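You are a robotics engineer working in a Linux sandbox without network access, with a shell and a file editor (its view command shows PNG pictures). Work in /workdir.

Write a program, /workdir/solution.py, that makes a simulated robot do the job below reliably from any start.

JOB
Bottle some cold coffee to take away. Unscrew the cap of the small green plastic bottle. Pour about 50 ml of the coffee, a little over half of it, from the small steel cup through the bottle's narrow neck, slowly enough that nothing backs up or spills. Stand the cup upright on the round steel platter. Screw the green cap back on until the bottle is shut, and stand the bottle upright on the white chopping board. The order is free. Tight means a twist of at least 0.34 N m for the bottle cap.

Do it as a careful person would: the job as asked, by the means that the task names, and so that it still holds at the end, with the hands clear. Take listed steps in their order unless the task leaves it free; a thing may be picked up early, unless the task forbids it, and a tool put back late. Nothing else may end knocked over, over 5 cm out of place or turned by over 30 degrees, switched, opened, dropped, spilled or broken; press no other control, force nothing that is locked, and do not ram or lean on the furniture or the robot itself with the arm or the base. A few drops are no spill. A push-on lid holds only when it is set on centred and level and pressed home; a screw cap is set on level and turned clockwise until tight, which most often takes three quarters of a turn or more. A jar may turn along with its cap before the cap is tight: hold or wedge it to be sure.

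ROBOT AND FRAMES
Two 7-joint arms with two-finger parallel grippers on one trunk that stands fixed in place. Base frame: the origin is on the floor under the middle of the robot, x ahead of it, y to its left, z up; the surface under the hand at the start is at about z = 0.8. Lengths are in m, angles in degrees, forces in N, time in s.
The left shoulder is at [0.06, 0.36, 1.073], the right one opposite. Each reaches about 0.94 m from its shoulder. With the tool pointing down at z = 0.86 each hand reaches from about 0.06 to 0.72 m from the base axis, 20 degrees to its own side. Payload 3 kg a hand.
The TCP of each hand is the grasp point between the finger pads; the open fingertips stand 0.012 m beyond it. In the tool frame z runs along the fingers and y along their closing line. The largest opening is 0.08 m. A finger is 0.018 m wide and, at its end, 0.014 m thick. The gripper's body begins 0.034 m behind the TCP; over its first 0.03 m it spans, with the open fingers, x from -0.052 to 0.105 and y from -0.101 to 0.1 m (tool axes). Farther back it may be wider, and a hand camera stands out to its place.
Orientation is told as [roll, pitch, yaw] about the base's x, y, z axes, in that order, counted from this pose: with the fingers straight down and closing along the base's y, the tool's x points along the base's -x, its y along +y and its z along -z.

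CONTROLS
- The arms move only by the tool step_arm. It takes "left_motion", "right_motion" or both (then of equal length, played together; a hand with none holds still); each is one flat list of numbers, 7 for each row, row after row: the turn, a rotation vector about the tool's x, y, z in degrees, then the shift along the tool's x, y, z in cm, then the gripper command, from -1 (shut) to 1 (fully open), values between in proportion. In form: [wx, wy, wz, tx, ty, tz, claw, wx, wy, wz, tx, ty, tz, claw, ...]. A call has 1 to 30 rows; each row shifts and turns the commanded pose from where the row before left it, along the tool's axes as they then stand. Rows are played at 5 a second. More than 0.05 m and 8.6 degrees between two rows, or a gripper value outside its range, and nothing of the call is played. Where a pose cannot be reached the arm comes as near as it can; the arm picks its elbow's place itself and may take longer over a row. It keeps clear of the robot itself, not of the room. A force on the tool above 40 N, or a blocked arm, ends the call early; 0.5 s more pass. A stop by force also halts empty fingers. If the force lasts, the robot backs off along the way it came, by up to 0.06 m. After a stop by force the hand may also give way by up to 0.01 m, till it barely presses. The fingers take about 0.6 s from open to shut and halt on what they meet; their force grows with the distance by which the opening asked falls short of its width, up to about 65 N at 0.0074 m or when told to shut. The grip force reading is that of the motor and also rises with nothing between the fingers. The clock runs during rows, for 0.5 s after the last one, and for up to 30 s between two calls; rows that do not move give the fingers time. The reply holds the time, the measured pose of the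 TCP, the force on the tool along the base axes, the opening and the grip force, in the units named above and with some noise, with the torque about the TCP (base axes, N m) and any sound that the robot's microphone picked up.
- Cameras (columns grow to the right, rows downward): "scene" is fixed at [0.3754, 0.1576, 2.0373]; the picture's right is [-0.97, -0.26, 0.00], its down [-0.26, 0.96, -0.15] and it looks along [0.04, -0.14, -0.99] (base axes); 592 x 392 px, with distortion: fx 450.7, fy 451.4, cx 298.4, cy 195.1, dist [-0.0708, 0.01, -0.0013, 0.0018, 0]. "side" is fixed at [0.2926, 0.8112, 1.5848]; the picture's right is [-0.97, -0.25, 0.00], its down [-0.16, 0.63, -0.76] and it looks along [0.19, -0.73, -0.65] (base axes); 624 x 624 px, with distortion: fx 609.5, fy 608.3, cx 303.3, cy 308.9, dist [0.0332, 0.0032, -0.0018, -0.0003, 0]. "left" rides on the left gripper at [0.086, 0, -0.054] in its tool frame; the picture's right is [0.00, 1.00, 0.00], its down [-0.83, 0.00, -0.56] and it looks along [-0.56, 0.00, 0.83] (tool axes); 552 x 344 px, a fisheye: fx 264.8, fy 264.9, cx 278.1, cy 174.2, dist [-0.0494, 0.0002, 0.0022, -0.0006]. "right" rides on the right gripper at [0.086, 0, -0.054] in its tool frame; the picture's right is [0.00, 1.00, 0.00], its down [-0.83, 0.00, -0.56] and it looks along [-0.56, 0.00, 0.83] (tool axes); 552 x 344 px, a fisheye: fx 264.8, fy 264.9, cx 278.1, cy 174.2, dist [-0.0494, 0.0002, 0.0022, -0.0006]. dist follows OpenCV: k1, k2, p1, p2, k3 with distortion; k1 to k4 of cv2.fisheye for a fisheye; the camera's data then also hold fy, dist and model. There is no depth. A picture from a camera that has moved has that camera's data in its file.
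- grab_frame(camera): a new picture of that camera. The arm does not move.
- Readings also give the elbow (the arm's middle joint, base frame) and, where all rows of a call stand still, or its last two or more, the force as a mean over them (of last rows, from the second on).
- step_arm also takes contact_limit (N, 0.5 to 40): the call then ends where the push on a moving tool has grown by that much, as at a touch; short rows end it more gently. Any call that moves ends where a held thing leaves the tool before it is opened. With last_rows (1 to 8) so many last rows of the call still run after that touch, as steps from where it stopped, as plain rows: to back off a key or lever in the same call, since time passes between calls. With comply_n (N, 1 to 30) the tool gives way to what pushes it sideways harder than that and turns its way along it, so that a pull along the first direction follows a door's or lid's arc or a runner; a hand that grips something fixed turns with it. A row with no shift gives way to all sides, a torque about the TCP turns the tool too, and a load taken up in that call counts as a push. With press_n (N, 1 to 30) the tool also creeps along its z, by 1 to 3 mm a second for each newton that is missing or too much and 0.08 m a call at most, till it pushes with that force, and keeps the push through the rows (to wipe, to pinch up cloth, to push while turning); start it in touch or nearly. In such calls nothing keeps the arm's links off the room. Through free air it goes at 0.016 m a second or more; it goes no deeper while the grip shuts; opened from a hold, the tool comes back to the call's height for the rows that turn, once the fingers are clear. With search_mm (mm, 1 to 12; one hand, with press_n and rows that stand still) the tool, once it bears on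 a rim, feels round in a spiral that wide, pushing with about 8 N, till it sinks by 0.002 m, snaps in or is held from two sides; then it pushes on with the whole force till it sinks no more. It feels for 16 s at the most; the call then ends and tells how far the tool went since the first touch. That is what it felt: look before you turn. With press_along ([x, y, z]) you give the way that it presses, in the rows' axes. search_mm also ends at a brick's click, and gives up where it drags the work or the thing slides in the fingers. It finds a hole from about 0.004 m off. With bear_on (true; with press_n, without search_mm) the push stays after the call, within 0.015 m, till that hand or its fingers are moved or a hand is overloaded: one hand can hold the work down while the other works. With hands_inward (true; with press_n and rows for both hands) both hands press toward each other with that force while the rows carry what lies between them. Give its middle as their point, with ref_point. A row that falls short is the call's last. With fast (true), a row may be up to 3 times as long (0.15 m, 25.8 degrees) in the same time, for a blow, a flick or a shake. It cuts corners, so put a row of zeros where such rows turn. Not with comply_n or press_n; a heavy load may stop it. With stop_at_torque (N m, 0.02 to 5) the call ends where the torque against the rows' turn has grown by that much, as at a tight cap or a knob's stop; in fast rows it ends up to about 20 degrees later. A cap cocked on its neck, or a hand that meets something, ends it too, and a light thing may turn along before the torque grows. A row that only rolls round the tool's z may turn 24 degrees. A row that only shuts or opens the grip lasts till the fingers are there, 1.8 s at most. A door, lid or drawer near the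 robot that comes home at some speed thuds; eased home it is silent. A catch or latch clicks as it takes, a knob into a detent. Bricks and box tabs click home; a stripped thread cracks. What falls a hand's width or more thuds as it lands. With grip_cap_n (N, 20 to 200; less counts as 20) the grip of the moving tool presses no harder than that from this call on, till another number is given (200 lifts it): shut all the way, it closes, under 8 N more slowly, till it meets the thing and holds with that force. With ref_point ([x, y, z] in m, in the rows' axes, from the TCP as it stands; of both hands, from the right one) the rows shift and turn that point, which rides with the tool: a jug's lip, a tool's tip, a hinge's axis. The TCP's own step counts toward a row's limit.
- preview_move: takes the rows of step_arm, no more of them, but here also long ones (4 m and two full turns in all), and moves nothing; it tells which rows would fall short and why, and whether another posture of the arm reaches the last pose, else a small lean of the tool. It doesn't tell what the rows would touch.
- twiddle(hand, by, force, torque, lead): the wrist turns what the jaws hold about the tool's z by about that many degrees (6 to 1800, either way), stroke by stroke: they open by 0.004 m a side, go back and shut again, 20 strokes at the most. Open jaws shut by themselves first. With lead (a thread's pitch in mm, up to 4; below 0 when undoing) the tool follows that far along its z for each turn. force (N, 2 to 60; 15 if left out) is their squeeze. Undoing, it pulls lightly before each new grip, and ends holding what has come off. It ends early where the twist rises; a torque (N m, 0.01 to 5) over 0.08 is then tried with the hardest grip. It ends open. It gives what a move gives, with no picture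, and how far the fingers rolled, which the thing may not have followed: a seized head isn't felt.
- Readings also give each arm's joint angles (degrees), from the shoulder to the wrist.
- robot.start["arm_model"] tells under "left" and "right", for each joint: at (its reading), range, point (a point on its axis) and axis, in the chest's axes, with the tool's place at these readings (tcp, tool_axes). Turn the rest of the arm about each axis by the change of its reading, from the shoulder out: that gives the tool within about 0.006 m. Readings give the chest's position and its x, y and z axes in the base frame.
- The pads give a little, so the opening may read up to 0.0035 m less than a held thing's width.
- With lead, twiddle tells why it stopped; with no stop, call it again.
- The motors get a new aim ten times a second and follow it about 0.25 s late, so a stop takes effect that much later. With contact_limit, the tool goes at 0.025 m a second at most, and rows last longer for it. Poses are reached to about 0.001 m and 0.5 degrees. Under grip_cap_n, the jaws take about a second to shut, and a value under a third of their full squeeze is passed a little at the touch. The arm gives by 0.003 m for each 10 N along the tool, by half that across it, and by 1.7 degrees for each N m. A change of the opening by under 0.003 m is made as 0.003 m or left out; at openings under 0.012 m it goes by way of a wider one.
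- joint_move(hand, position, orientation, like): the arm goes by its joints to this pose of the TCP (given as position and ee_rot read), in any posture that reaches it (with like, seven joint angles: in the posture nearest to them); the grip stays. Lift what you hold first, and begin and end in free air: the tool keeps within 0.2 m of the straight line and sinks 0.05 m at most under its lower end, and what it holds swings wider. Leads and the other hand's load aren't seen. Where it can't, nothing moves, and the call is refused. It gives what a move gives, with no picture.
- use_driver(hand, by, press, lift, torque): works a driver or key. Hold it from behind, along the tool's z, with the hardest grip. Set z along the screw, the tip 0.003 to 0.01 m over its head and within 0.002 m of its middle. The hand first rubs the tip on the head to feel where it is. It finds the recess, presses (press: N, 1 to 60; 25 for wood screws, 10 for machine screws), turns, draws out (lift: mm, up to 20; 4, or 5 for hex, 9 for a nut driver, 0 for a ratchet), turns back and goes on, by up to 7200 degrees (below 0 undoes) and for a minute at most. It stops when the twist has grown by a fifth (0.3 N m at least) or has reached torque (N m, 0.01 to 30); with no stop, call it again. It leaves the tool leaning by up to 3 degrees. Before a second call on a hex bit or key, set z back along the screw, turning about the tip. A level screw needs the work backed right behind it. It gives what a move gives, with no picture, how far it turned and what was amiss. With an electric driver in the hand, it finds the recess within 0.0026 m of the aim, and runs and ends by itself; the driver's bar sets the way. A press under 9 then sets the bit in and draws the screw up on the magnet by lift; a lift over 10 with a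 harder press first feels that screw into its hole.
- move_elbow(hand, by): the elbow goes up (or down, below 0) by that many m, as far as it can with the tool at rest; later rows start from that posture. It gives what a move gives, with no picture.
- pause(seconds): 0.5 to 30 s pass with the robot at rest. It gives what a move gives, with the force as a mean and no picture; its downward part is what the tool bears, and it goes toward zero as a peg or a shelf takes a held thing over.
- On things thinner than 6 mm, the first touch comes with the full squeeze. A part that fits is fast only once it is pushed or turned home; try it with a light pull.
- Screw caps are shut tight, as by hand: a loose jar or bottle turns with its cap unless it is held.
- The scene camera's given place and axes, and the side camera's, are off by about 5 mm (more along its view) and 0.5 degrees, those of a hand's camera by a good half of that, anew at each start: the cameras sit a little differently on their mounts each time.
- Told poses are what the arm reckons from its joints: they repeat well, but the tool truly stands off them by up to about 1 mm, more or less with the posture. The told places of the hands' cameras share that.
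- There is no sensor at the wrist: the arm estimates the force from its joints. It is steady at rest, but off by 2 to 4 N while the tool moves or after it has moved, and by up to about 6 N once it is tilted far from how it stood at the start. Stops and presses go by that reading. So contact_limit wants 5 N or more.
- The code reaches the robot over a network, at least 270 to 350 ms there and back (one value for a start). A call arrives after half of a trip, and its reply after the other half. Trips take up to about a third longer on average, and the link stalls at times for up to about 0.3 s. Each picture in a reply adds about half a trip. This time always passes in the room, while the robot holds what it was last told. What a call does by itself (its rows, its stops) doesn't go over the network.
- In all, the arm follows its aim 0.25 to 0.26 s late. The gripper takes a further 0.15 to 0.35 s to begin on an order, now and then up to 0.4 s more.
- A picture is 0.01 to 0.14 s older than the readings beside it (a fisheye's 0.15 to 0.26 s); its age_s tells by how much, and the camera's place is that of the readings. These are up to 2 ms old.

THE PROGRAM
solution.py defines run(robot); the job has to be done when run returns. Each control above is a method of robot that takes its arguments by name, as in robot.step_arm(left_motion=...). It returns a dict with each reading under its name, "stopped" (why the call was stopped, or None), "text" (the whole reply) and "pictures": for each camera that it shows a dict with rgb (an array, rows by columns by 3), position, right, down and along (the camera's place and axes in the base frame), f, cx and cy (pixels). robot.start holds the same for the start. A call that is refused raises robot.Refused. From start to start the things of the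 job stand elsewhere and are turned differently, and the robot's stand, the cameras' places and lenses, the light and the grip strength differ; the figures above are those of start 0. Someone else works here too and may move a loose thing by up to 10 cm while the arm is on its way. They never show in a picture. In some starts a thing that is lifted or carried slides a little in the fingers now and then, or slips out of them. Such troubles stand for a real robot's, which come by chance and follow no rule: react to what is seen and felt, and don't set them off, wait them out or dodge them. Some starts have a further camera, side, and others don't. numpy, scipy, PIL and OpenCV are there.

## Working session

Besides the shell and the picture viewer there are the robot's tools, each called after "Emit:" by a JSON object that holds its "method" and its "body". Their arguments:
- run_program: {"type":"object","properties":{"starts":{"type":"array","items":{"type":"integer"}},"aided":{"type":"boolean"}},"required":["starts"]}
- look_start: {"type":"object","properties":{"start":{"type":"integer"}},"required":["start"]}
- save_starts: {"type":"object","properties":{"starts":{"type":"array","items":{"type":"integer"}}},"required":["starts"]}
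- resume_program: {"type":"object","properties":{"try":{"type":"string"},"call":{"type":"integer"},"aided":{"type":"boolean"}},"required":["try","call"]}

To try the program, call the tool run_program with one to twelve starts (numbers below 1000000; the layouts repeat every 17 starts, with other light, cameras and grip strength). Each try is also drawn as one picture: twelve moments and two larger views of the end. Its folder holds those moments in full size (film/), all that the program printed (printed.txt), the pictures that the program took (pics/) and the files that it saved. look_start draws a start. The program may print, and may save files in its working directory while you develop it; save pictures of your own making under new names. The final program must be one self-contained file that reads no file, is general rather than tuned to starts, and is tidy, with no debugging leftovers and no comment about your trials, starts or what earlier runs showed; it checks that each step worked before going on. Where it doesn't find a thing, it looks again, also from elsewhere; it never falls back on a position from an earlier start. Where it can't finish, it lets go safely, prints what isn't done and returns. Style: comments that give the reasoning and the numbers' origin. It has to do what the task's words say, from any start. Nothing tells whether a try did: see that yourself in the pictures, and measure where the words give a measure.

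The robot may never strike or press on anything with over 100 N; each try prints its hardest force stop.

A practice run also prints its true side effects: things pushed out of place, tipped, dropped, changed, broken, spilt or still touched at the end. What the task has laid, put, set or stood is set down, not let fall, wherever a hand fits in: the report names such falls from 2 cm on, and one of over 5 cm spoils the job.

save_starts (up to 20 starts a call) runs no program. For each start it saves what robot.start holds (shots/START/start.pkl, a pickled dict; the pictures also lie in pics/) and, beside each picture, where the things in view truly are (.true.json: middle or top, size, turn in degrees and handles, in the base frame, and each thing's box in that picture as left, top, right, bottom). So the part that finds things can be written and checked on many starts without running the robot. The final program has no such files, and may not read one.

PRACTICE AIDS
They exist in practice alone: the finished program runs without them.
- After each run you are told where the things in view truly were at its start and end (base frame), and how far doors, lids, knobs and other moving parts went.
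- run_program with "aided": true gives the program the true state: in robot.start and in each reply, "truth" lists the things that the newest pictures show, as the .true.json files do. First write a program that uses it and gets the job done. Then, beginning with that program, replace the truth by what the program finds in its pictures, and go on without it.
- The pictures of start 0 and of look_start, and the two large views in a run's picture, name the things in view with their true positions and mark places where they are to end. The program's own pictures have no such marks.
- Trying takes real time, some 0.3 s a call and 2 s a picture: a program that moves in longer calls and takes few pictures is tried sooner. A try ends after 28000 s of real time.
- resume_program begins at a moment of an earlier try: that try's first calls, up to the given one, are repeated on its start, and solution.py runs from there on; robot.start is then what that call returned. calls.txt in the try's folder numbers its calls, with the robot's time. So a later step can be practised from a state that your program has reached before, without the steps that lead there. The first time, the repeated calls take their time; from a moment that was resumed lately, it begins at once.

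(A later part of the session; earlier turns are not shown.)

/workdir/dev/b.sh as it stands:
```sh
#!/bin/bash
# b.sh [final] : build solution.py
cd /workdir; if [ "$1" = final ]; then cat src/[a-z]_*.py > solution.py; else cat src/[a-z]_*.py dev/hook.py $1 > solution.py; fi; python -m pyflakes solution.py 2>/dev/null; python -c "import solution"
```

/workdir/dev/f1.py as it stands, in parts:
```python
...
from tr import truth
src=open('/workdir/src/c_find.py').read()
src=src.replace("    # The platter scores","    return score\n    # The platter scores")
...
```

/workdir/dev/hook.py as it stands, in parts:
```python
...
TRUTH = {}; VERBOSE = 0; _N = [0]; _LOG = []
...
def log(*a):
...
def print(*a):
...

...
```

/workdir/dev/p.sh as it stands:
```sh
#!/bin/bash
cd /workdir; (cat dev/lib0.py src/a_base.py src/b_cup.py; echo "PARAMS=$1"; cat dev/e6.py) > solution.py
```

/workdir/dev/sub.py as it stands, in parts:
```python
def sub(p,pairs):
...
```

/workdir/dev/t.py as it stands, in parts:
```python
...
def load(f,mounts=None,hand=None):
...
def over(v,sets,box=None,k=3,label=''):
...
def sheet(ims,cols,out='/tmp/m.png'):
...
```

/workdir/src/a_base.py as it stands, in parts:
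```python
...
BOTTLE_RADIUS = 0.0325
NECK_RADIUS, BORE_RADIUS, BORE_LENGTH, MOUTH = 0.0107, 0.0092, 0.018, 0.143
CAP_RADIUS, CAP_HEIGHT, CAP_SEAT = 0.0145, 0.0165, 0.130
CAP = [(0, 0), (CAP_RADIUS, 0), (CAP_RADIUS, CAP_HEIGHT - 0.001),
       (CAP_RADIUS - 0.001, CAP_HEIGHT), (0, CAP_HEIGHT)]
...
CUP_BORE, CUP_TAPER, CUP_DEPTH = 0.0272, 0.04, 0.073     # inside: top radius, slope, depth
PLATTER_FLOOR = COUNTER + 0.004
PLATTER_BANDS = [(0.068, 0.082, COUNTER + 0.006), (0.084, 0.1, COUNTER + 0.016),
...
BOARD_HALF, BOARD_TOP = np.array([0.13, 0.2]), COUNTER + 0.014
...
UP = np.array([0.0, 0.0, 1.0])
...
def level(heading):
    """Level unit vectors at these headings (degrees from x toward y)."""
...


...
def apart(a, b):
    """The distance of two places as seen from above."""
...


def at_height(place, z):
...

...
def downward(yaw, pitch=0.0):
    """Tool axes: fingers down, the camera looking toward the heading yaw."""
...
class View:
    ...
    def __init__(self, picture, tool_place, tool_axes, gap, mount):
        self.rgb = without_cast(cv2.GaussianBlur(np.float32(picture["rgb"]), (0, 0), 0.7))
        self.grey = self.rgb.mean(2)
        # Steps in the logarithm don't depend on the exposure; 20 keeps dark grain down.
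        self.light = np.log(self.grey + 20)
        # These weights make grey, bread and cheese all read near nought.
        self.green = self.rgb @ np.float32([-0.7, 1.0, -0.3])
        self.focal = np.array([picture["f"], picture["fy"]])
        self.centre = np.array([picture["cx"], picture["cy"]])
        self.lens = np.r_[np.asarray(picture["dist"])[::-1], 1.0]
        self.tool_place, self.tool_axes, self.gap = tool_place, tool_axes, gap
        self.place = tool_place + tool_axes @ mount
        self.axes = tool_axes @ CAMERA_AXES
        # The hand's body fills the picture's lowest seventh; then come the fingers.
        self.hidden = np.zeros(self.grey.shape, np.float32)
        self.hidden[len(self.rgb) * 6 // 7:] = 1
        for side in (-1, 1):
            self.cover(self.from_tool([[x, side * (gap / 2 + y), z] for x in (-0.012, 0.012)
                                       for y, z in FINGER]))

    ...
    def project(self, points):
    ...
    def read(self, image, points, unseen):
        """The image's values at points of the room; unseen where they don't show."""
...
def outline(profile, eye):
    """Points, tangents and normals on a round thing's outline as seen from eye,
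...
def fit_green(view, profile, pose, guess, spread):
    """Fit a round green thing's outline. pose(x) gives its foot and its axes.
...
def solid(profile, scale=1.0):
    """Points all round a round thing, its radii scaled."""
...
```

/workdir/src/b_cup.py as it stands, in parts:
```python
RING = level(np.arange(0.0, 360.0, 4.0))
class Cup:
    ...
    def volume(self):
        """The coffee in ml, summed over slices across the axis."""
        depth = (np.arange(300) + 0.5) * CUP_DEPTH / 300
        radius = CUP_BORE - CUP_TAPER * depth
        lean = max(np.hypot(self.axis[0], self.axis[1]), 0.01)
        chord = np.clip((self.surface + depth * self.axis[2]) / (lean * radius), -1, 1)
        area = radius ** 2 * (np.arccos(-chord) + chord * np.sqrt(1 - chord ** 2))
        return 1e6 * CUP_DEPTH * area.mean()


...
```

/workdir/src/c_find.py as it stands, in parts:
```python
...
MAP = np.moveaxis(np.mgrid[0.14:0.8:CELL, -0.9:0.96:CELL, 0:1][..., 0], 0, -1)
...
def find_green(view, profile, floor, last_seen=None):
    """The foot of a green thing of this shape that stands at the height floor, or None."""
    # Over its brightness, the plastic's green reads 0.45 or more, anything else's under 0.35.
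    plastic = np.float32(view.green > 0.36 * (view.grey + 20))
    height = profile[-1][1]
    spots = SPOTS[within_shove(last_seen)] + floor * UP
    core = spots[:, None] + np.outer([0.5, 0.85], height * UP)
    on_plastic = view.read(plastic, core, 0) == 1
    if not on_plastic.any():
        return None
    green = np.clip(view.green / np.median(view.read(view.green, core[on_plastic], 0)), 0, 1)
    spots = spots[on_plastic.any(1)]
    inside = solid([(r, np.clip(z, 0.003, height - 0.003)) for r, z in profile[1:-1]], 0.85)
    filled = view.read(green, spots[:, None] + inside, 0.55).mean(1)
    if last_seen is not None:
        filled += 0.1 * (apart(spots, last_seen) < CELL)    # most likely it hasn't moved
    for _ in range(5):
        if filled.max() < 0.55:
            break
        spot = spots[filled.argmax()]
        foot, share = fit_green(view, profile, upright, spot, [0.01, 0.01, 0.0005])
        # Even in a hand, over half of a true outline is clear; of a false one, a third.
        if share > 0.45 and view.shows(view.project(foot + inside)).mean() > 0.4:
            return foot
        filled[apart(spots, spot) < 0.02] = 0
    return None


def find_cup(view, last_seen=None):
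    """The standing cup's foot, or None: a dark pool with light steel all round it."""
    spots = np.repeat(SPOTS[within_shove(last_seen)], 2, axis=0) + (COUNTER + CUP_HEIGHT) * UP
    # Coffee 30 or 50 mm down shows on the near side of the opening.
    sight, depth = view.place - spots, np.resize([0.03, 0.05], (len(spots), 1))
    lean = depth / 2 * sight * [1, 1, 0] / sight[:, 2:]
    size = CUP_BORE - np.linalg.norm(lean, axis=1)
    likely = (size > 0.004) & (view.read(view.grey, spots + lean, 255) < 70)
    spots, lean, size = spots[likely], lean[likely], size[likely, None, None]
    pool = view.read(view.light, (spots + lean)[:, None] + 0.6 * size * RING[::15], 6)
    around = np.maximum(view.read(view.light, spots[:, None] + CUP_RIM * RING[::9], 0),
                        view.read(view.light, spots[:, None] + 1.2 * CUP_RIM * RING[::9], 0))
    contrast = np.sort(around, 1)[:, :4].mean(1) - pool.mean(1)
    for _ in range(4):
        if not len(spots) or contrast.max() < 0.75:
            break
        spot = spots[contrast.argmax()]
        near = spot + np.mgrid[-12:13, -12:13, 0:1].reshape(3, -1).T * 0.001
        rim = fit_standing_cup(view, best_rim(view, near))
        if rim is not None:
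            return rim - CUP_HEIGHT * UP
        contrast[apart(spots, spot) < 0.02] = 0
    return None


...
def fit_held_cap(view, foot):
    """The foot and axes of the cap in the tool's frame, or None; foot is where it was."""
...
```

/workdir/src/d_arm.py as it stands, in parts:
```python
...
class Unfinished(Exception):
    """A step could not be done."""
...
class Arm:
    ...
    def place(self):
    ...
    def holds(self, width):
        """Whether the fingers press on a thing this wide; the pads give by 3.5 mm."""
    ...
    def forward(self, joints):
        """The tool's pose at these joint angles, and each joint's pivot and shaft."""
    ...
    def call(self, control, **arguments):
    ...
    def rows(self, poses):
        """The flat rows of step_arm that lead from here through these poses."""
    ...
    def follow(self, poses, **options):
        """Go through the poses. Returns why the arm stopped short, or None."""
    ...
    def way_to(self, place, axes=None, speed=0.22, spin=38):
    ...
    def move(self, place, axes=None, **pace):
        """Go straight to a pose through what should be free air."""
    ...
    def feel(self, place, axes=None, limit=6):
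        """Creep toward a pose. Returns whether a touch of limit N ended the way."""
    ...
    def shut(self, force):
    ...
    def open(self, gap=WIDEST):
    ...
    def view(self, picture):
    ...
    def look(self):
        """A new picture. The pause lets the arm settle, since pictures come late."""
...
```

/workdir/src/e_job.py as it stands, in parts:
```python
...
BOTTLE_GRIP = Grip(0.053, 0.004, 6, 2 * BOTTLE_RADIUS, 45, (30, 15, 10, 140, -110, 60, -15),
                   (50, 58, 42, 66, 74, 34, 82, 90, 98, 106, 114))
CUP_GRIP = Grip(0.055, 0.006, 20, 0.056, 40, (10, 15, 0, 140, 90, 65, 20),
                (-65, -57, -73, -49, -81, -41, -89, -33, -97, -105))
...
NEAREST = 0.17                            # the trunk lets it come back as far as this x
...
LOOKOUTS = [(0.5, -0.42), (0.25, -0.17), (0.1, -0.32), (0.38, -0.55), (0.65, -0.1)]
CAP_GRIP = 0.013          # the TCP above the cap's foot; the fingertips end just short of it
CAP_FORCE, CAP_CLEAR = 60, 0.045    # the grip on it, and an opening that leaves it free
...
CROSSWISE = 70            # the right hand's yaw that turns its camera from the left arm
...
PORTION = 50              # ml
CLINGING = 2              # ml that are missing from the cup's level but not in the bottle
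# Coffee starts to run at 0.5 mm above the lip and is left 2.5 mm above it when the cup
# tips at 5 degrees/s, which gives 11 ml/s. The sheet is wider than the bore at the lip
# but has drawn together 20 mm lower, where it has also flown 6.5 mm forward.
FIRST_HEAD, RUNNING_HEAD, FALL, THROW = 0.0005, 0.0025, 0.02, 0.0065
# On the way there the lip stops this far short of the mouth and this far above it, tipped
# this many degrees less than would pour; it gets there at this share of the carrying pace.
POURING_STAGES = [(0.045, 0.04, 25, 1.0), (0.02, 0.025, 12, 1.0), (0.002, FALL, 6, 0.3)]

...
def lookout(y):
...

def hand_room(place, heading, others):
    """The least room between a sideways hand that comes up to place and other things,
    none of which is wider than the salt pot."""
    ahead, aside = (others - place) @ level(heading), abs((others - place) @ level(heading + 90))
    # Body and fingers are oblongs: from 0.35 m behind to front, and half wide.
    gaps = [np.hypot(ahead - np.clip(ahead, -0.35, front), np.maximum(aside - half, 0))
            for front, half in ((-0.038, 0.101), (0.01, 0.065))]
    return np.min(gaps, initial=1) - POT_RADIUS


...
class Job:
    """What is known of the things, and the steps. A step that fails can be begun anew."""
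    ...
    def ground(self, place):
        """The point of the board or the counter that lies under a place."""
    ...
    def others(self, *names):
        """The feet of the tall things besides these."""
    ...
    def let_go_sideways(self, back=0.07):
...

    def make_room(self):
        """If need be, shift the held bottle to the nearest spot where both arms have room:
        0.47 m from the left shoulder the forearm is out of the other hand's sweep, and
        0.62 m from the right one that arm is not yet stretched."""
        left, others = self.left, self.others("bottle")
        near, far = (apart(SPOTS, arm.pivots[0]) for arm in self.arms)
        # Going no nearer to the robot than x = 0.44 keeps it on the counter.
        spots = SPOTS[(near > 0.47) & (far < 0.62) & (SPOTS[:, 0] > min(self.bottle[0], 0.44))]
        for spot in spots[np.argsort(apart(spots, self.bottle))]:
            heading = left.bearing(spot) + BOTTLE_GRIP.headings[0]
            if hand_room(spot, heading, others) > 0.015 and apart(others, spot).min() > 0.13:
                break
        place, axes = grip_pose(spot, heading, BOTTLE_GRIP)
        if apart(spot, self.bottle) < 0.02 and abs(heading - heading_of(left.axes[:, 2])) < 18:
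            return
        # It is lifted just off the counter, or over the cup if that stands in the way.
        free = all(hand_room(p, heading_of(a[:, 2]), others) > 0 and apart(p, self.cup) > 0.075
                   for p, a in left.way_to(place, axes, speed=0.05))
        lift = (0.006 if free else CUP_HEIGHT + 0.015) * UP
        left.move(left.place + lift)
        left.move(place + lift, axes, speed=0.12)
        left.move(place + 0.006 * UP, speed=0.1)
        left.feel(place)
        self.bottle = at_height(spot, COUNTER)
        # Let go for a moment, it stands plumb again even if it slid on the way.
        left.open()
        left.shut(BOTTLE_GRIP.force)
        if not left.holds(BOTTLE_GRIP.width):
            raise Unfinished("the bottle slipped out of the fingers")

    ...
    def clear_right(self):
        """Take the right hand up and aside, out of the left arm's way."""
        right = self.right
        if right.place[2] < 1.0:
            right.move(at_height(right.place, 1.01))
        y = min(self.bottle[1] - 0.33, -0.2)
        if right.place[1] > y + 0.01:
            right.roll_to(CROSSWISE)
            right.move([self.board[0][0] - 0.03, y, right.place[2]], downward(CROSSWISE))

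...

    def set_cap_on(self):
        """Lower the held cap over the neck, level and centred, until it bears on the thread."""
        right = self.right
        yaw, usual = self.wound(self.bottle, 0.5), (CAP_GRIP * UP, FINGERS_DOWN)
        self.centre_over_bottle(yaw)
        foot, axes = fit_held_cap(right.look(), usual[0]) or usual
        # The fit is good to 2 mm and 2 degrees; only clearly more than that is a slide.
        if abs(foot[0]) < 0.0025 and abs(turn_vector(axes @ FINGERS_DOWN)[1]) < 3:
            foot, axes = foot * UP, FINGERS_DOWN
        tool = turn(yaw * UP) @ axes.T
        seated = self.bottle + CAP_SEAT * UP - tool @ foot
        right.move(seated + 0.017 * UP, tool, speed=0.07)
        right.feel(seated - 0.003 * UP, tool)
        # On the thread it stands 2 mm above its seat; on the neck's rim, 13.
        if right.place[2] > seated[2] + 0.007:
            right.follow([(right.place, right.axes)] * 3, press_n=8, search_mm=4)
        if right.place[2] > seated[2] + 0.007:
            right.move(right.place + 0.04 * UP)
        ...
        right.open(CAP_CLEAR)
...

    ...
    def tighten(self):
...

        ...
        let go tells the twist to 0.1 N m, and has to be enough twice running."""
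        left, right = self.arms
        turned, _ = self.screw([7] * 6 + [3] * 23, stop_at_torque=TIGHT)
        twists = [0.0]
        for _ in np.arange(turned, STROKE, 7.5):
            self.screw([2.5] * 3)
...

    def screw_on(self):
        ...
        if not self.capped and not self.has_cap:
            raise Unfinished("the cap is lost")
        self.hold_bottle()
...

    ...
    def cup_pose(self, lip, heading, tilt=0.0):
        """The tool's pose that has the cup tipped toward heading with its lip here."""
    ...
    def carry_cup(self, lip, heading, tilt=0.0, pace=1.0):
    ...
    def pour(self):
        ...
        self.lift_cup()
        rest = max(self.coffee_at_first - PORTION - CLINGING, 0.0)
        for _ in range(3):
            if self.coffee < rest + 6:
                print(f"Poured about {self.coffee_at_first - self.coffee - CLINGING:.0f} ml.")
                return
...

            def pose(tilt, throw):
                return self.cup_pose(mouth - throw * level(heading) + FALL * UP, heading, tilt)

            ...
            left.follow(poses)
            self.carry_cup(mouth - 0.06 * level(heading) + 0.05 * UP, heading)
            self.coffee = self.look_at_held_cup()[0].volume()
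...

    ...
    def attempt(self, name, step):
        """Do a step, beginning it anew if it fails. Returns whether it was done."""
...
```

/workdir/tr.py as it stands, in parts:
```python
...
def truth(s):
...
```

```bash
cd /workdir && cat dev/sub.py && python - <<'E'
exec(open('dev/sub.py').read())
sub('src/a_base.py',[("PLATTER_FLOOR =","CUP_GAUGE = 1.06                                         # measured over reckoned volume\nPLATTER_FLOOR =")])
sub('src/b_cup.py',[("return 1e6 * CUP_DEPTH * area.mean()","return 1e6 * CUP_GAUGE * CUP_DEPTH * area.mean()")])
sub('src/e_job.py',[
(("CLINGING = 2 ","# On the way there"),
'''# Coffee starts to run at 0.5 mm above the lip and is left 2.5 mm above it when the cup
# tips at 5 degrees/s, which gives 11 ml/s.
FIRST_HEAD, RUNNING_HEAD = 0.0005, 0.0025
# The sheet is wider than the bore at the lip but has drawn together 12 mm lower. There
# it has flown 2.3 mm forward; the first and last drops cling, and fall 2.5 mm behind.
FALL, THROW, DRIP = 0.012, 0.0023, -0.0025
'''),
("(0.002, FALL, 6, 0.3)","(0.002, 0.02, 6, 0.3)"),
("def hand_room(",'''def pouring_lip(mouth, heading, tilt, throw):
    """Where the lip has to be for coffee that flies this far forward. It goes higher
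    than usual where the cup's wall would come within 4 mm of the neck."""
    slope = np.radians(tilt) + CUP_TAPER
    clear = ((NECK_RADIUS - throw) * np.cos(slope) + 0.004) / np.sin(slope)
    return mouth - throw * level(heading) + max(FALL, clear) * UP


def hand_room('''),
("self.coffee_at_first - PORTION - CLINGING","self.coffee_at_first - PORTION"),
("self.coffee_at_first - self.coffee - CLINGING","self.coffee_at_first - self.coffee"),
(("\n            def pose(tilt, throw):","            self.carry_cup(mouth - 0.06"),
'''            # The lip draws back as the stream gathers, and comes forward as it dies.
            tilts = np.r_[first - 5, first - 3.5,
                          np.linspace(first - 2, last, np.clip(int(last - first) + 4, 2, 24))]
            throws = np.interp(tilts, [first + 1, first + 5], [DRIP, THROW])
            righting = np.array([5, 12, 19, 24, 27])
            throws = np.r_[throws, np.interp(righting, [0, 17], [THROW, DRIP])]
            poses = [self.cup_pose(pouring_lip(mouth, heading, tilt, throw), heading, tilt)
                     for tilt, throw in zip(np.r_[tilts, last - righting], throws)]
            left.move(*poses[0], speed=0.03)
            left.follow(poses[1:])
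''')])
E
grep -n -A34 "    def pour" src/e_job.py; sed -n 24,40p src/e_job.py
cat > dev/x_cap.py <<'E'

def run(robot):
    job = Job(robot); L, R = job.arms; R.claw = -1; job.capped = False
    R.mount = np.array([0.08507, 0.00234, -0.05736])
    R.open(); R.look()
    t = TRUTH.get('bottle cap'); print(t, R.place)
    c = np.array(t['centre'])
    R.move(at_height(c, 1.0), downward(0, 14)); R.look()
    R.move(at_height(c, 0.9), downward(0)); R.look()
    R.move(at_height(c, 0.9), downward(90)); R.look(); print(TRUTH.get('bottle cap'))
E
dev/b.sh dev/x_cap.py
```

```text
def sub(p,pairs):
    s=open(p).read()
    for a,b in pairs:
        if isinstance(a,tuple): a=s[s.index(a[0]):s.index(a[1],s.index(a[0])) if a[1] else None]
        assert s.count(a)==1,(s.count(a),a[:60]); s=s.replace(a,b)
    open(p,'w').write(s)
514:    def pour(self):
515-        """Tip the cup steadily as far as leaves the right rest in it, then right it at
516-        once: a stream that falters dribbles. The level afterward tells what went out."""
517-        left = self.left
518-        self.lift_cup()
519-        rest = max(self.coffee_at_first - PORTION, 0.0)
520-        for _ in range(3):
521-            if self.coffee < rest + 6:
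522-                print(f"Poured about {self.coffee_at_first - self.coffee:.0f} ml.")
523-                return
524-            first = tilt_that_leaves(self.coffee, FIRST_HEAD)
525-            last = tilt_that_leaves(rest, RUNNING_HEAD)
526-            mouth, heading = self.come_up_to_mouth(first, last)
527-            # The lip draws back as the stream gathers, and comes forward as it dies.
528-            tilts = np.r_[first - 5, first - 3.5,
529-                          np.linspace(first - 2, last, np.clip(int(last - first) + 4, 2, 24))]
530-            throws = np.interp(tilts, [first + 1, first + 5], [DRIP, THROW])
531-            righting = np.array([5, 12, 19, 24, 27])
532-            throws = np.r_[throws, np.interp(righting, [0, 17], [THROW, DRIP])]
533-            poses = [self.cup_pose(pouring_lip(mouth, heading, tilt, throw), heading, tilt)
534-                     for tilt, throw in zip(np.r_[tilts, last - righting], throws)]
535-            left.move(*poses[0], speed=0.03)
536-            left.follow(poses[1:])
537-            self.carry_cup(mouth - 0.06 * level(heading) + 0.05 * UP, heading)
538-            self.coffee = self.look_at_held_cup()[0].volume()
539-        raise Unfinished("too little coffee went out")
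540-
541-    def landing(self, spot, heading):
542-        """The tool's pose that has the cup's foot on a spot. If the tapered cup has crept
543-        up in the fingers, the palm would meet the platter's 22 mm brim first; the cup
544-        is then tipped a little, to land on the front of its foot."""
545-        rim, dip = self.cup_in_hand
546-        for tilt in range(25):
547-            tool = sideways(heading, tilt + dip)
548-            toe = tool @ rim + sideways(heading, tilt) @ [-CUP_HEIGHT, 0, CUP_FOOT]
STROKE = 180              # degrees; the wrist has 325, and the elbow's drift uses some

CARRY_SPEED, CARRY_SPIN = 0.12, 22    # per second; at this pace the coffee hardly sways
PORTION = 50              # ml
# Coffee starts to run at 0.5 mm above the lip and is left 2.5 mm above it when the cup
# tips at 5 degrees/s, which gives 11 ml/s.
FIRST_HEAD, RUNNING_HEAD = 0.0005, 0.0025
# The sheet is wider than the bore at the lip but has drawn together 12 mm lower. There
# it has flown 2.3 mm forward; the first and last drops cling, and fall 2.5 mm behind.
FALL, THROW, DRIP = 0.012, 0.0023, -0.0025
# On the way there the lip stops this far short of the mouth and this far above it, tipped
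# this many degrees less than would pour; it gets there at this share of the carrying pace.
POURING_STAGES = [(0.045, 0.04, 25, 1.0), (0.02, 0.025, 12, 1.0), (0.002, 0.02, 6, 0.3)]

TRIES = 3
```

Emit:
{"method": "resume_program", "body": {"try": "048_start215", "call": 114, "aided": true}}

```text
start 215: the program crashed; ended at 209 s after 3 calls; force stops 0; side effects: none; picture: runs/064_start215/film.png
truly, at the start (base frame, m): lime juice bottle middle [0.409, 0.142, 0.871], turned 91.0 degrees; steel cup middle [0.433, 0.362, 0.838], turned 156.0 degrees; platter top [0.458, 0.63, 0.804], turned -94.0 degrees; white chopping board top [0.463, -0.35, 0.814], turned 180.0 degrees; slice of bread middle [0.717, -0.187, 1.004]; left press lid middle [0.817, -0.134, 1.051], turned to 17.5 degrees (shut 0.0, open 42.0); slice of bread middle [0.719, -0.186, 0.991]; slice of bread middle [0.719, -0.187, 0.979]; slice of bread middle [0.719, -0.187, 0.966]; bottle cap middle [0.409, 0.142, 0.938], turned 91.0 degrees; left press dial middle [0.611, -0.15, 0.864], turned to 0.0 degrees (shut 0.0, open 240.0); drip tray middle [0.628, -0.254, 0.915], turned 180.0 degrees; spice jar middle [0.9, 0.425, 1.5], turned -92.0 degrees; spice jar middle [0.9, 0.35, 1.5], turned -98.0 degrees
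truly, at the end (base frame, m): lime juice bottle middle [0.461, 0.113, 0.871], turned 84.0 degrees; steel cup middle [0.464, 0.628, 0.842], turned -169.0 degrees; platter top [0.458, 0.63, 0.804], turned -94.0 degrees; white chopping board top [0.463, -0.35, 0.814], turned 180.0 degrees; steel platter middle [0.458, 0.63, 0.811], turned -94.0 degrees; slice of tomato middle [0.645, 0.66, 0.808], turned -140.0 degrees; slice of tomato middle [0.645, 0.73, 0.808], turned -100.0 degrees; slice of tomato middle [0.645, 0.59, 0.808], turned 180.0 degrees; salad tray middle [0.705, 0.685, 0.807], turned 180.0 degrees; left counter drawer middle [0.504, 0.882, 0.676], slid to 0.0 (shut 0.0, open 0.38); slice of cucumber middle [0.715, 0.69, 0.807], turned -80.0 degrees; slice of cucumber middle [0.72, 0.635, 0.807], turned -130.0 degrees; slice of cucumber middle [0.715, 0.58, 0.807], turned 180.0 degrees; sausage middle [0.75, 0.765, 0.814]; slice of bread middle [0.717, -0.187, 1.004]; sausage middle [0.75, 0.795, 0.814]
truly, parts that move: left press lid turns from 0 (shut) to 42 (open) degrees: 17.5 at the start, 17.5 to 17.5 on the way, 17.5 at the end; left press dial turns from 0 (shut) to 240 (open) degrees: 0 at the start, 0 to 0 on the way, 0 at the end; right press dial turns from 0 (shut) to 240 (open) degrees: 0 at the start, 0 to 0 on the way, 0 at the end; right press lid turns from 0 (shut) to 42 (open) degrees: 20.5 at the start, 20.5 to 20.5 on the way, 20.5 at the end; right counter drawer slides from 0 (shut) to 380 (open) mm: 0 at the start, 0 to 0 on the way, 0 at the end; left counter drawer slides from 0 (shut) to 380 (open) mm: 0 at the start, 0 to 0 on the way, 0 at the end
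None [ 0.4196 -0.1705  1.2203]
Traceback (most recent call last):
  File "solution.py", line 1633, in run
    c = np.array(t['centre'])
                 ~^^^^^^^^^^
TypeError: 'NoneType' object is not subscriptable
```

```bash
cd /workdir && python - <<'E'
import glob
from PIL import Image
fs=[sorted(glob.glob('runs/048_start215/film/*'))[-1],sorted(glob.glob('runs/064_start215/film/*'))[-1],sorted(glob.glob('runs/064_start215/pics/*.png'))[-1]]
print(fs, sorted(glob.glob('runs/064_start215/film/*')))
W=Image.new('RGB',(640*3,400))
for i,f in enumerate(fs): W.paste(Image.open(f),(640*i,0))
W.save('/tmp/m.png')
E
cat runs/064_start215/log.txt | cut -c1-400
```

```text
['runs/048_start215/film/11_206s.png', 'runs/064_start215/film/11_209s.png', 'runs/064_start215/pics/146_right.png'] ['runs/064_start215/film/00_0s.png', 'runs/064_start215/film/01_18s.png', 'runs/064_start215/film/02_31s.png', 'runs/064_start215/film/03_50s.png', 'runs/064_start215/film/04_67s.png', 'runs/064_start215/film/05_84s.png', 'runs/064_start215/film/06_97s.png', 'runs/064_start215/film/07_116s.png', 'runs/064_start215/film/08_138s.png', 'runs/064_start215/film/09_167s.png', 'runs/064_start215/film/10_187s.png', 'runs/064_start215/film/11_209s.png']
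1 step_arm right  t 206.7   [0.4196, -0.1705, 1.2203] [-1.0, 1.8, -0.2] [-0.06, -0.05, -0.1] 0.0799 0.0 [-109   25  143  115   -6   97   38] Ltw 0.17
PRINT None [ 0.4196 -0.1705  1.2203]
```

View /tmp/m.png

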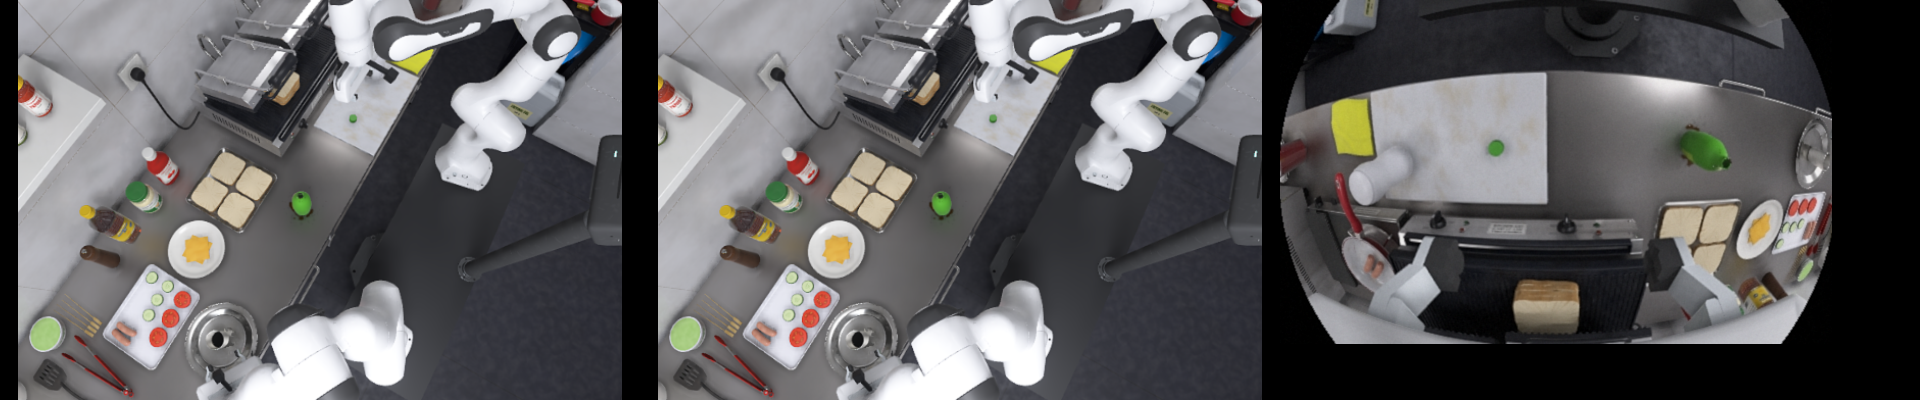

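```bash
cd /workdir && python - <<'E'
exec(open('dev/sub.py').read())
sub('src/a_base.py',[("        self.focal = np","""        # Over its brightness, the plastic's green reads 0.45 or more, other things' under 0.35.
        self.plastic = np.float32(self.green > 0.36 * (self.grey + 20))
        self.focal = np""")])
sub('src/c_find.py',[(("    # Over its brightness","    height = profile"),""),
("view.read(plastic, core, 0)","view.read(view.plastic, core, 0)"),
("def find_cup(",'''def find_loose_cap(view, bottle, near):
    """The place of the patch of green, of the cap's size, that is nearest to near, or None."""
    patches, count = ndimage.label(view.read(view.plastic, MAP + (BOARD_TOP + 0.005) * UP, 0) > 0.5)
    patches = [MAP[patches == number + 1] for number in range(count)]
    # From above the cap covers 30 to 41 cells, and twice that from aslant; the bottle, 200.
    places = [cells.mean(0) for cells in patches
              if 18 < len(cells) < 120 and apart(cells.mean(0), bottle) > BOTTLE_RADIUS]
    return min(places, key=lambda place: apart(place, near), default=None)


def find_cup(''')])
sub('src/e_job.py',[("    def set_cap_on(self):",'''    def fetch_cap(self):
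        """Find the cap, which has fallen from the right hand, and pick it up."""
        right, tall = self.right, self.others()
        self.leave_bottle()
        lost_at = right.place
        right.move(at_height(lost_at, 1.15))
        for _, y in sorted(LOOKOUTS, key=lambda ys: abs(ys[1] - lost_at[1])):
            right.move(*lookout(y))
            cap = find_loose_cap(right.look(), self.bottle, lost_at)
            if cap is not None:
                break
        else:
            raise Unfinished("no sight of the cap")
        # Pointing down, the hand's body lies 0.09 m farther forward than a sideways one's.
        yaw = max((0, -30, 30, -60, 60, 90),
                  key=lambda yaw: min(hand_room(cap + 0.09 * level(yaw), yaw, tall), 0.015))
        cap = self.ground(cap)
        right.move(cap + 0.21 * UP, downward(yaw))
        for height in (0.05, CAP_GRIP + 0.002):
            cap, share = fit_green(right.look(), CAP, upright, cap, [0.01, 0.01, 0.0005])
            log('cap', cap, share)
            if share < 0.75:
                raise Unfinished("the cap doesn't lie flat")
            if right.feel(cap + height * UP, limit=8):
                raise Unfinished("the hand has no room at the cap")
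        right.shut(CAP_FORCE)
        right.move(cap + 0.21 * UP, speed=0.12)
        if not self.has_cap:
            raise Unfinished("no hold on the cap")

    def set_cap_on(self):'''),
('''            raise Unfinished("the cap is lost")''','''            self.fetch_cap()'''),
('''        left, right = self.arms
        if left.holds(BOTTLE_GRIP.width):
            self.let_go_sideways(back=min(0.22, left.place[0] - NEAREST))
''','''        right = self.right
        self.leave_bottle()
'''),
("    def make_room(self):",'''    def leave_bottle(self):
        """Draw back from the bottle, if it is held, out of the right arm's way."""
        if self.left.holds(BOTTLE_GRIP.width):
            self.let_go_sideways(back=min(0.22, self.left.place[0] - NEAREST))

    def make_room(self):''')])
E
cat > dev/x_cap.py <<'E'

def setup(robot):
    job = Job(robot); L, R = job.arms; R.claw = -1; job.capped = False; job.posture = CUP_GRIP.posture
    L.mount, R.mount = np.array([[0.08552, 0.00156, -0.05366], [0.08507, 0.00234, -0.05736]])
    job.bottle = np.array([.461, .113, .8]); job.cup = np.array([.464, .628, .804]); job.platter = job.cup.copy()
    job.board = np.array([.463, -.388, .814]), np.eye(3); job.pot = np.array([.499, -.516, .814])
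    return job
def run(robot):
    job = setup(robot); R = job.right
    for z, tilt in ((1.01, 0), (1.22, 14), (1.01, 0), (1.22, 14), (1.01, 20), (1.22, 30), (1.01, 45), (0, 0)):
        ok = job.attempt('fetch', job.fetch_cap)
        print(ok, R.place, TRUTH.get('bottle cap', {}).get('tilt'), ok and fit_held_cap(R.look(), CAP_GRIP * UP)[0].round(4))
        if not ok or not z: break
        R.move([0.43, -0.34, z], downward(0, tilt))
        way = R.way_to([0.43, -0.1, z]); rows = np.reshape(R.rows(way), (-1, 7)); rows[1:, 6] = 0.2
        R.call('step_arm', right_motion=rows.ravel().tolist())
E
dev/b.sh dev/x_cap.py
```

```text
(no output)
```

Emit:
{"method": "resume_program", "body": {"try": "048_start215", "call": 114, "aided": true}}

```text
start 215: the program ran to its end; ended at 237 s after 22 calls; force stops 0; side effects: none; picture: runs/065_start215/film.png
truly, at the start (base frame, m): lime juice bottle middle [0.409, 0.142, 0.871], turned 91.0 degrees; steel cup middle [0.433, 0.362, 0.838], turned 156.0 degrees; platter top [0.458, 0.63, 0.804], turned -94.0 degrees; white chopping board top [0.463, -0.35, 0.814], turned 180.0 degrees; slice of bread middle [0.717, -0.187, 1.004]; left press lid middle [0.817, -0.134, 1.051], turned to 17.5 degrees (shut 0.0, open 42.0); slice of bread middle [0.719, -0.186, 0.991]; slice of bread middle [0.719, -0.187, 0.979]; slice of bread middle [0.719, -0.187, 0.966]; bottle cap middle [0.409, 0.142, 0.938], turned 91.0 degrees; left press dial middle [0.611, -0.15, 0.864], turned to 0.0 degrees (shut 0.0, open 240.0); drip tray middle [0.628, -0.254, 0.915], turned 180.0 degrees; spice jar middle [0.9, 0.425, 1.5], turned -92.0 degrees; spice jar middle [0.9, 0.35, 1.5], turned -98.0 degrees
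truly, at the end (base frame, m): lime juice bottle middle [0.461, 0.113, 0.871], turned 84.0 degrees; steel cup middle [0.464, 0.628, 0.842], turned -169.0 degrees; platter top [0.458, 0.63, 0.804], turned -94.0 degrees; white chopping board top [0.463, -0.35, 0.814], turned 180.0 degrees; steel platter middle [0.458, 0.63, 0.811], turned -94.0 degrees; drip tray middle [0.628, -0.254, 0.915], turned 180.0 degrees; bottle cap middle [0.472, -0.283, 0.822], turned -158.0 degrees; chopping board middle [0.463, -0.388, 0.807], turned 180.0 degrees; salt pot cap middle [0.499, -0.516, 0.965], turned 180.0 degrees; right press dial middle [0.61, -0.415, 0.864], turned to 0.0 degrees (shut 0.0, open 240.0); left press dial middle [0.611, -0.15, 0.864], turned to 0.0 degrees (shut 0.0, open 240.0); slice of tomato middle [0.645, 0.66, 0.808], turned -140.0 degrees; slice of tomato middle [0.645, 0.73, 0.808], turned -100.0 degrees; slice of tomato middle [0.645, 0.59, 0.808], turned 180.0 degrees; slice of bread middle [0.717, -0.187, 1.004]; slice of bread middle [0.719, -0.186, 0.991]
truly, parts that move: left press lid turns from 0 (shut) to 42 (open) degrees: 17.5 at the start, 17.5 to 17.5 on the way, 17.5 at the end; left press dial turns from 0 (shut) to 240 (open) degrees: 0 at the start, 0 to 0 on the way, 0 at the end; left counter drawer slides from 0 (shut) to 380 (open) mm: 0 at the start, 0 to 0 on the way, 0 at the end; right press dial turns from 0 (shut) to 240 (open) degrees: 0 at the start, 0 to 0 on the way, 0 at the end
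Trying to fetch: the cap doesn't lie flat
Trying to fetch: the cap doesn't lie flat
Trying to fetch: the cap doesn't lie flat
False [ 0.4724 -0.2842  1.0242] 0 False
```

```bash
cd /workdir && grep "^cap" runs/065_start215/log.txt; python - <<'E'
exec(open('dev/t.py').read())
fs=sorted(glob.glob('runs/065_start215/v*.pkl'))
ims=[]
for f in fs[:2]:
    v=load(f); c,s=fit_green(v,CAP,upright,np.array([.472,-.283,.814]),[.01,.01,.0005]); print(c,s,v.truth.get('bottle cap'))
    u=v.project(c).round().astype(int); b=(u[0]-40,u[1]-40,u[0]+40,u[1]+40)
    ims+= [over(v,[],b,6),over(v,[(c+outline(CAP,v.place-c)[0],'red')],b,6)]
sheet(ims,4)
E
```

```text
cap [ 0.4723 -0.2836  0.8138] 0.6667
cap [ 0.4718 -0.2839  0.8139] 0.5862
cap [ 0.4716 -0.2839  0.8139] 0.7308
[ 0.472  -0.2845  0.814 ] 0.9375 None
[ 0.472  -0.2837  0.8138] 0.7037037037037037 {'name': 'bottle cap', 'centre': [0.472, -0.283, 0.822], 'size': [0.029, 0.029, 0.016], 'yaw': -158.0, 'tilt': 0, 'foot_top_z': [0.814, 0.83]}
```

View /tmp/m.png

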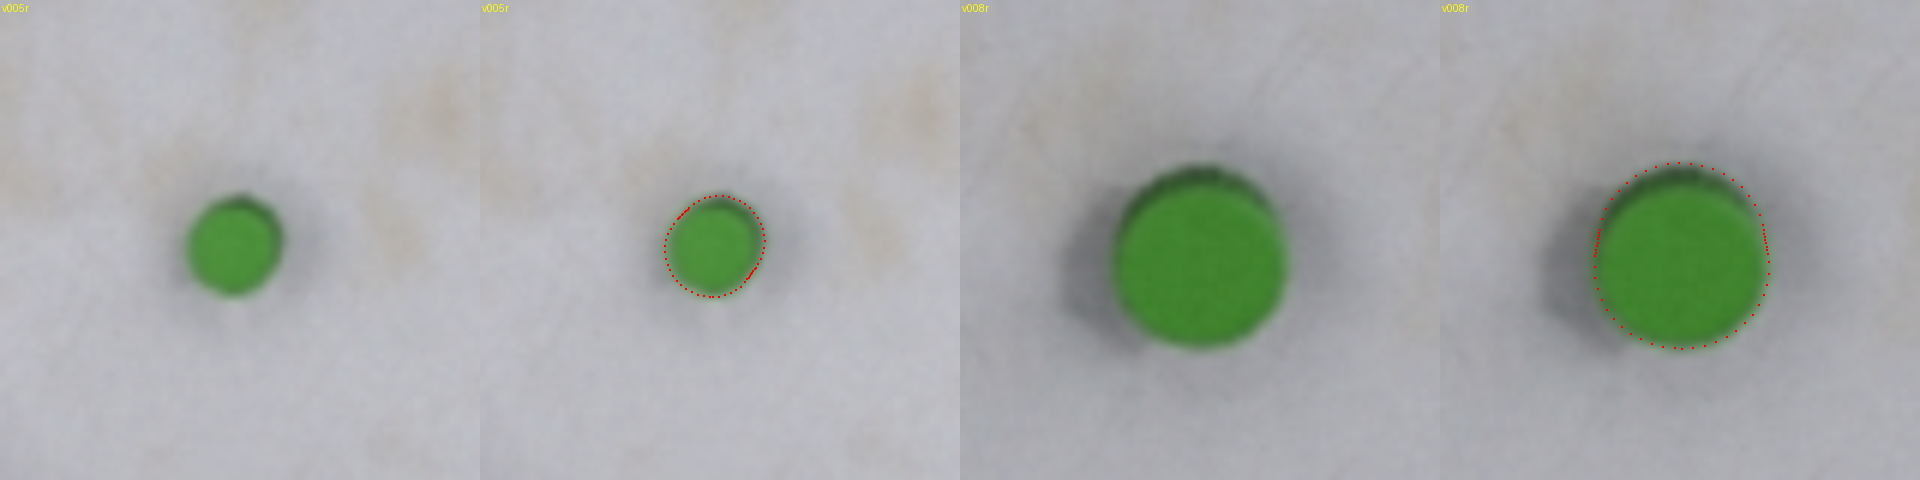

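```bash
cd /workdir && sed -i 's/if share < 0.75:/if share < 0.45:/' src/e_job.py && dev/b.sh dev/x_cap.py
```

```text
(no output)
```

Emit:
{"method": "resume_program", "body": {"try": "048_start215", "call": 114, "aided": true}}

```text
start 215: the program ran to its end; ended at 541 s after 174 calls; force stops 0; side effects: lime bottle/cap tipped; lime bottle/cap on the floor; lime bottle/cap was dropped, not set down; picture: runs/066_start215/film.png
truly, at the start (base frame, m): lime juice bottle middle [0.409, 0.142, 0.871], turned 91.0 degrees; steel cup middle [0.433, 0.362, 0.838], turned 156.0 degrees; platter top [0.458, 0.63, 0.804], turned -94.0 degrees; white chopping board top [0.463, -0.35, 0.814], turned 180.0 degrees; slice of bread middle [0.717, -0.187, 1.004]; left press lid middle [0.817, -0.134, 1.051], turned to 17.5 degrees (shut 0.0, open 42.0); slice of bread middle [0.719, -0.186, 0.991]; slice of bread middle [0.719, -0.187, 0.979]; slice of bread middle [0.719, -0.187, 0.966]; bottle cap middle [0.409, 0.142, 0.938], turned 91.0 degrees; left press dial middle [0.611, -0.15, 0.864], turned to 0.0 degrees (shut 0.0, open 240.0); drip tray middle [0.628, -0.254, 0.915], turned 180.0 degrees; spice jar middle [0.9, 0.425, 1.5], turned -92.0 degrees; spice jar middle [0.9, 0.35, 1.5], turned -98.0 degrees
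truly, at the end (base frame, m): lime juice bottle middle [0.461, 0.113, 0.871], turned 84.0 degrees; steel cup middle [0.464, 0.628, 0.842], turned -169.0 degrees; platter top [0.458, 0.63, 0.804], turned -94.0 degrees; white chopping board top [0.463, -0.35, 0.814], turned 180.0 degrees; steel platter middle [0.458, 0.63, 0.811], turned -94.0 degrees; slice of tomato middle [0.645, 0.66, 0.808], turned -140.0 degrees; slice of tomato middle [0.645, 0.73, 0.808], turned -100.0 degrees; slice of tomato middle [0.645, 0.59, 0.808], turned 180.0 degrees; salt pot cap middle [0.499, -0.516, 0.965], turned 180.0 degrees; salad tray middle [0.705, 0.685, 0.807], turned 180.0 degrees; slice of cucumber middle [0.715, 0.69, 0.807], turned -80.0 degrees; slice of cucumber middle [0.72, 0.635, 0.807], turned -130.0 degrees; slice of cucumber middle [0.715, 0.58, 0.807], turned 180.0 degrees; salt pot middle [0.499, -0.516, 0.887], turned 180.0 degrees; sausage middle [0.75, 0.765, 0.814]; sausage middle [0.75, 0.795, 0.814]
truly, parts that move: left press lid turns from 0 (shut) to 42 (open) degrees: 17.5 at the start, 17.5 to 17.5 on the way, 17.5 at the end; left press dial turns from 0 (shut) to 240 (open) degrees: 0 at the start, 0 to 0 on the way, 0 at the end; left counter drawer slides from 0 (shut) to 380 (open) mm: 0 at the start, 0 to 0 on the way, 0 at the end; right press dial turns from 0 (shut) to 240 (open) degrees: 0 at the start, 0 to 0 on the way, 0 at the end
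True [ 0.474  -0.2843  1.0232] 0 [-0.0005  0.      0.0144]
True [ 0.4293 -0.2736  1.0231] 0 [ 0.0009 -0.      0.0146]
True [ 0.4294 -0.261   1.0239] 0 [ 0.     -0.      0.0141]
True [ 0.4302 -0.2705  1.0243] 0 [0.0003 0.     0.0144]
True [ 0.4861 -0.2626  1.0238] 180 [-0.0003 -0.0001  0.0158]
Trying to fetch: the cap doesn't lie flat
True [ 0.4466 -0.2987  1.0252] 90 [0.0049 0.0001 0.0093]
Trying to fetch: no sight of the cap
Trying to fetch: no sight of the cap
Trying to fetch: no sight of the cap
False [ 0.4199 -0.5507  1.2195] 60 False
```

```bash
cd /workdir; grep "^cap\|held_cap" runs/066_start215/log.txt
```

```text
cap [ 0.4719 -0.2837  0.8138] 0.6429
cap [ 0.4735 -0.2831  0.8135] 1.0
      fit_held_cap [-0.0005  0.      0.0144] [  -0.  -179.1    0. ] true [0.473, -0.284, 1.017] -158.0 0
cap [ 0.4285 -0.2742  0.8138] 0.6923
cap [ 0.4302 -0.2738  0.8136] 1.0
      fit_held_cap [ 0.0009 -0.      0.0146] [  -0.  -179.7    0. ] true [0.427, -0.274, 1.016] -158.0 0
cap [ 0.4308 -0.2618  0.8138] 0.5
cap [ 0.4297 -0.2614  0.8137] 1.0
      fit_held_cap [ 0.     -0.      0.0141] [  -0.  -179.2    0. ] true [0.428, -0.261, 1.017] -158.0 0
cap [ 0.4291 -0.2701  0.8138] 0.76
cap [ 0.4307 -0.2698  0.8137] 1.0
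      fit_held_cap [0.0003 0.     0.0144] [  -0.  -179.5    0. ] true [0.429, -0.271, 1.017] -156.0 0
cap [ 0.4865 -0.2637  0.8139] 0.9615
cap [ 0.4865 -0.2635  0.8139] 1.0
      fit_held_cap [-0.0003 -0.0001  0.0158] [ -0.  179.6  -0. ] true [0.484, -0.263, 1.015] -27.0 180
cap [ 0.4385 -0.2992  0.814 ] 0.5172
cap [ 0.4449 -0.2985  0.8156] 0.3878
cap [ 0.4394 -0.2994  0.814 ] 0.5385
cap [ 0.4451 -0.2984  0.8157] 0.56
      fit_held_cap [0.0049 0.0001 0.0093] [  0.  177.5  -0. ] true [0.44, -0.299, 1.023] -90.0 90
```

```bash
cd /workdir && python - <<'E'
exec(open('dev/t.py').read())
ims=[]
for f in sorted(glob.glob('runs/066_start215/v*.pkl')):
    v=load(f)
    if v.tool_place[2]>0.9: continue
    t=v.truth['bottle cap']
    c,s=fit_green(v,CAP,upright,at_height(t['centre'],.814),[.01,.01,.0005])
    top=v.read(v.light,c+solid([(r,CAP_HEIGHT) for r in (0.003,0.006,0.009,0.012)]),np.nan)
    print(v.name,t['tilt'],round(s,2),np.std(top).round(3),np.ptp(top).round(3))
    u=v.project(c+.008*UP).round().astype(int); b=(u[0]-50,u[1]-50,u[0]+50,u[1]+50)
    ims+= [over(v,[],b,2.6,str(t['tilt']))]
sheet(ims,7)
E
```

```text
v012r 0 1.0 0.024 0.091
v031r 0 1.0 0.044 0.144
v050r 0 1.0 0.027 0.122
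v069r 0 1.0 0.042 0.177
v088r 180 1.0 0.226 0.865
v107r 90 0.39 0.075 0.346
v118r 90 0.56 0.075 0.324
```

View /tmp/m.png

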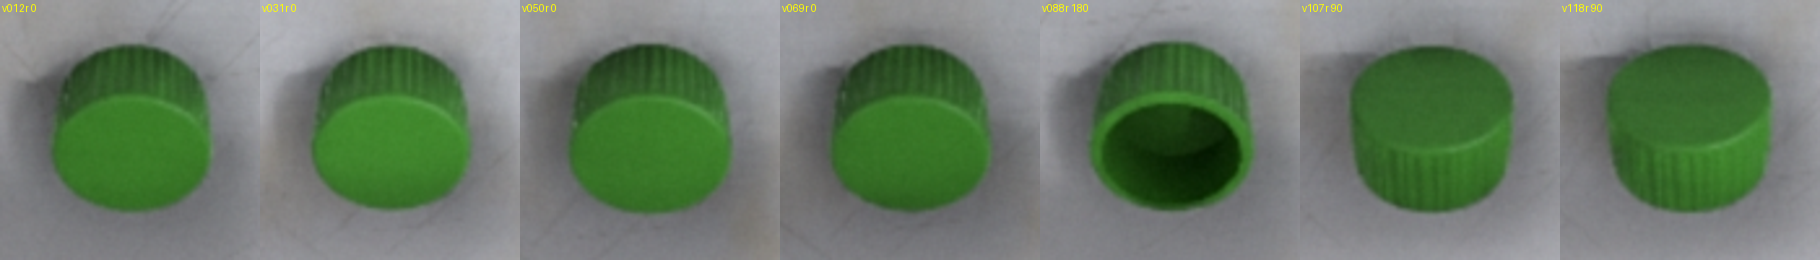

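```bash
cd /workdir && python - <<'E'
exec(open('dev/sub.py').read())
sub('src/c_find.py',[("def find_cup(",'''def fit_loose_cap(view, guess):
    """The foot of the loose cap, and whether it lies the right way up."""
    foot, share = fit_green(view, CAP, upright, guess, [0.01, 0.01, 0.0005])
    inner, outer = (view.read(view.light, foot + part * CAP_RADIUS * RING + CAP_HEIGHT * UP, 0)
                    for part in (0.6, 0.9))
    # On its side, half of the outline fits; on its back, the hollow is half as light.
    return foot, share > 0.75 and np.median(outer - inner) < 0.25


def find_cup(''')])
sub('src/e_job.py',[(("        for height in (0.05, CAP_GRIP + 0.002):","        right.shut(CAP_FORCE)\n        right.move(cap + 0.21"),
'''        for height, close in ((0.05, False), (CAP_GRIP + 0.002, True)):
            cap, right_way_up = fit_loose_cap(right.look(), cap)
            if close and not right_way_up:
                raise Unfinished("the cap has fallen on its side or its back")
            if right.feel(cap + height * UP, limit=8):
                raise Unfinished("the hand has no room at the cap")
''')])
E
python - <<'E'
exec(open('dev/t.py').read())
for f in sorted(glob.glob('runs/066_start215/v*.pkl')):
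    v=load(f)
    if v.tool_place[2]>0.9: continue
    t=v.truth['bottle cap']; foot,ok=fit_loose_cap(v,at_height(t['centre'],.814))
    i,o=(v.read(v.light, foot + part * CAP_RADIUS * RING + CAP_HEIGHT * UP, 0) for part in (0.6, 0.9))
    print(t['tilt'],ok,np.median(o-i).round(2))
# false finds on lookout views without a loose cap
n=0;bad=[]
for f in sorted(glob.glob('runs/0[34][0-9]_*/v00[38]r.pkl')):
    v=load(f); t=v.truth.get('lime juice bottle')
    if not t or v.tool_place[2]<1.2: continue
    n+=1; c=find_loose_cap(v,np.array(t['centre']),v.tool_place)
    if c is not None: bad.append((f[5:],c.round(2),t['centre']))
print(n,len(bad)); [print(b) for b in bad[:8]]
E
cat > dev/x_cap2.py <<'E'

def setup(robot):
    job = Job(robot); L, R = job.arms; R.claw = -1; job.capped = False; job.posture = CUP_GRIP.posture
    L.mount, R.mount = np.array([[0.08552, 0.00156, -0.05366], [0.08507, 0.00234, -0.05736]])
    job.bottle = np.array([.461, .113, .8]); job.cup = np.array([.464, .628, .804]); job.platter = job.cup.copy()
    job.board = np.array([.463, -.388, .814]), np.eye(3); job.pot = np.array([.499, -.516, .814])
    return job
def run(robot):
    job = setup(robot); R = job.right
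    # second loss: onto the counter, on the way to the bottle while the left hand holds it
    cob = job.centre_over_bottle
    def lose(yaw):
        job.centre_over_bottle = cob
        R.move([0.45, -0.04, 0.9], downward(CROSSWISE)); R.open(); R.move([0.45, -0.02, 1.01]); raise Unfinished('test loss')
    job.centre_over_bottle = lose
    for s in (job.survey_board, job.screw_on, job.stand_bottle): print(job.attempt(s.__name__, s))
E
dev/b.sh dev/x_cap2.py
```

```text
0 True 0.02
0 True 0.02
0 True 0.03
0 True 0.03
180 False 0.56
90 False -0.01
90 False -0.0
108 4
('032_start46/v003r.pkl', array([0.31, 0.02, 0.  ]), [0.313, 0.053, 0.871])
('032_start47/v003r.pkl', array([0.41, 0.23, 0.  ]), [0.414, 0.27, 0.871])
('036_start47/v003r.pkl', array([0.41, 0.23, 0.  ]), [0.414, 0.27, 0.871])
('046_start81/v003r.pkl', array([0.41, 0.23, 0.  ]), [0.414, 0.27, 0.871])
```

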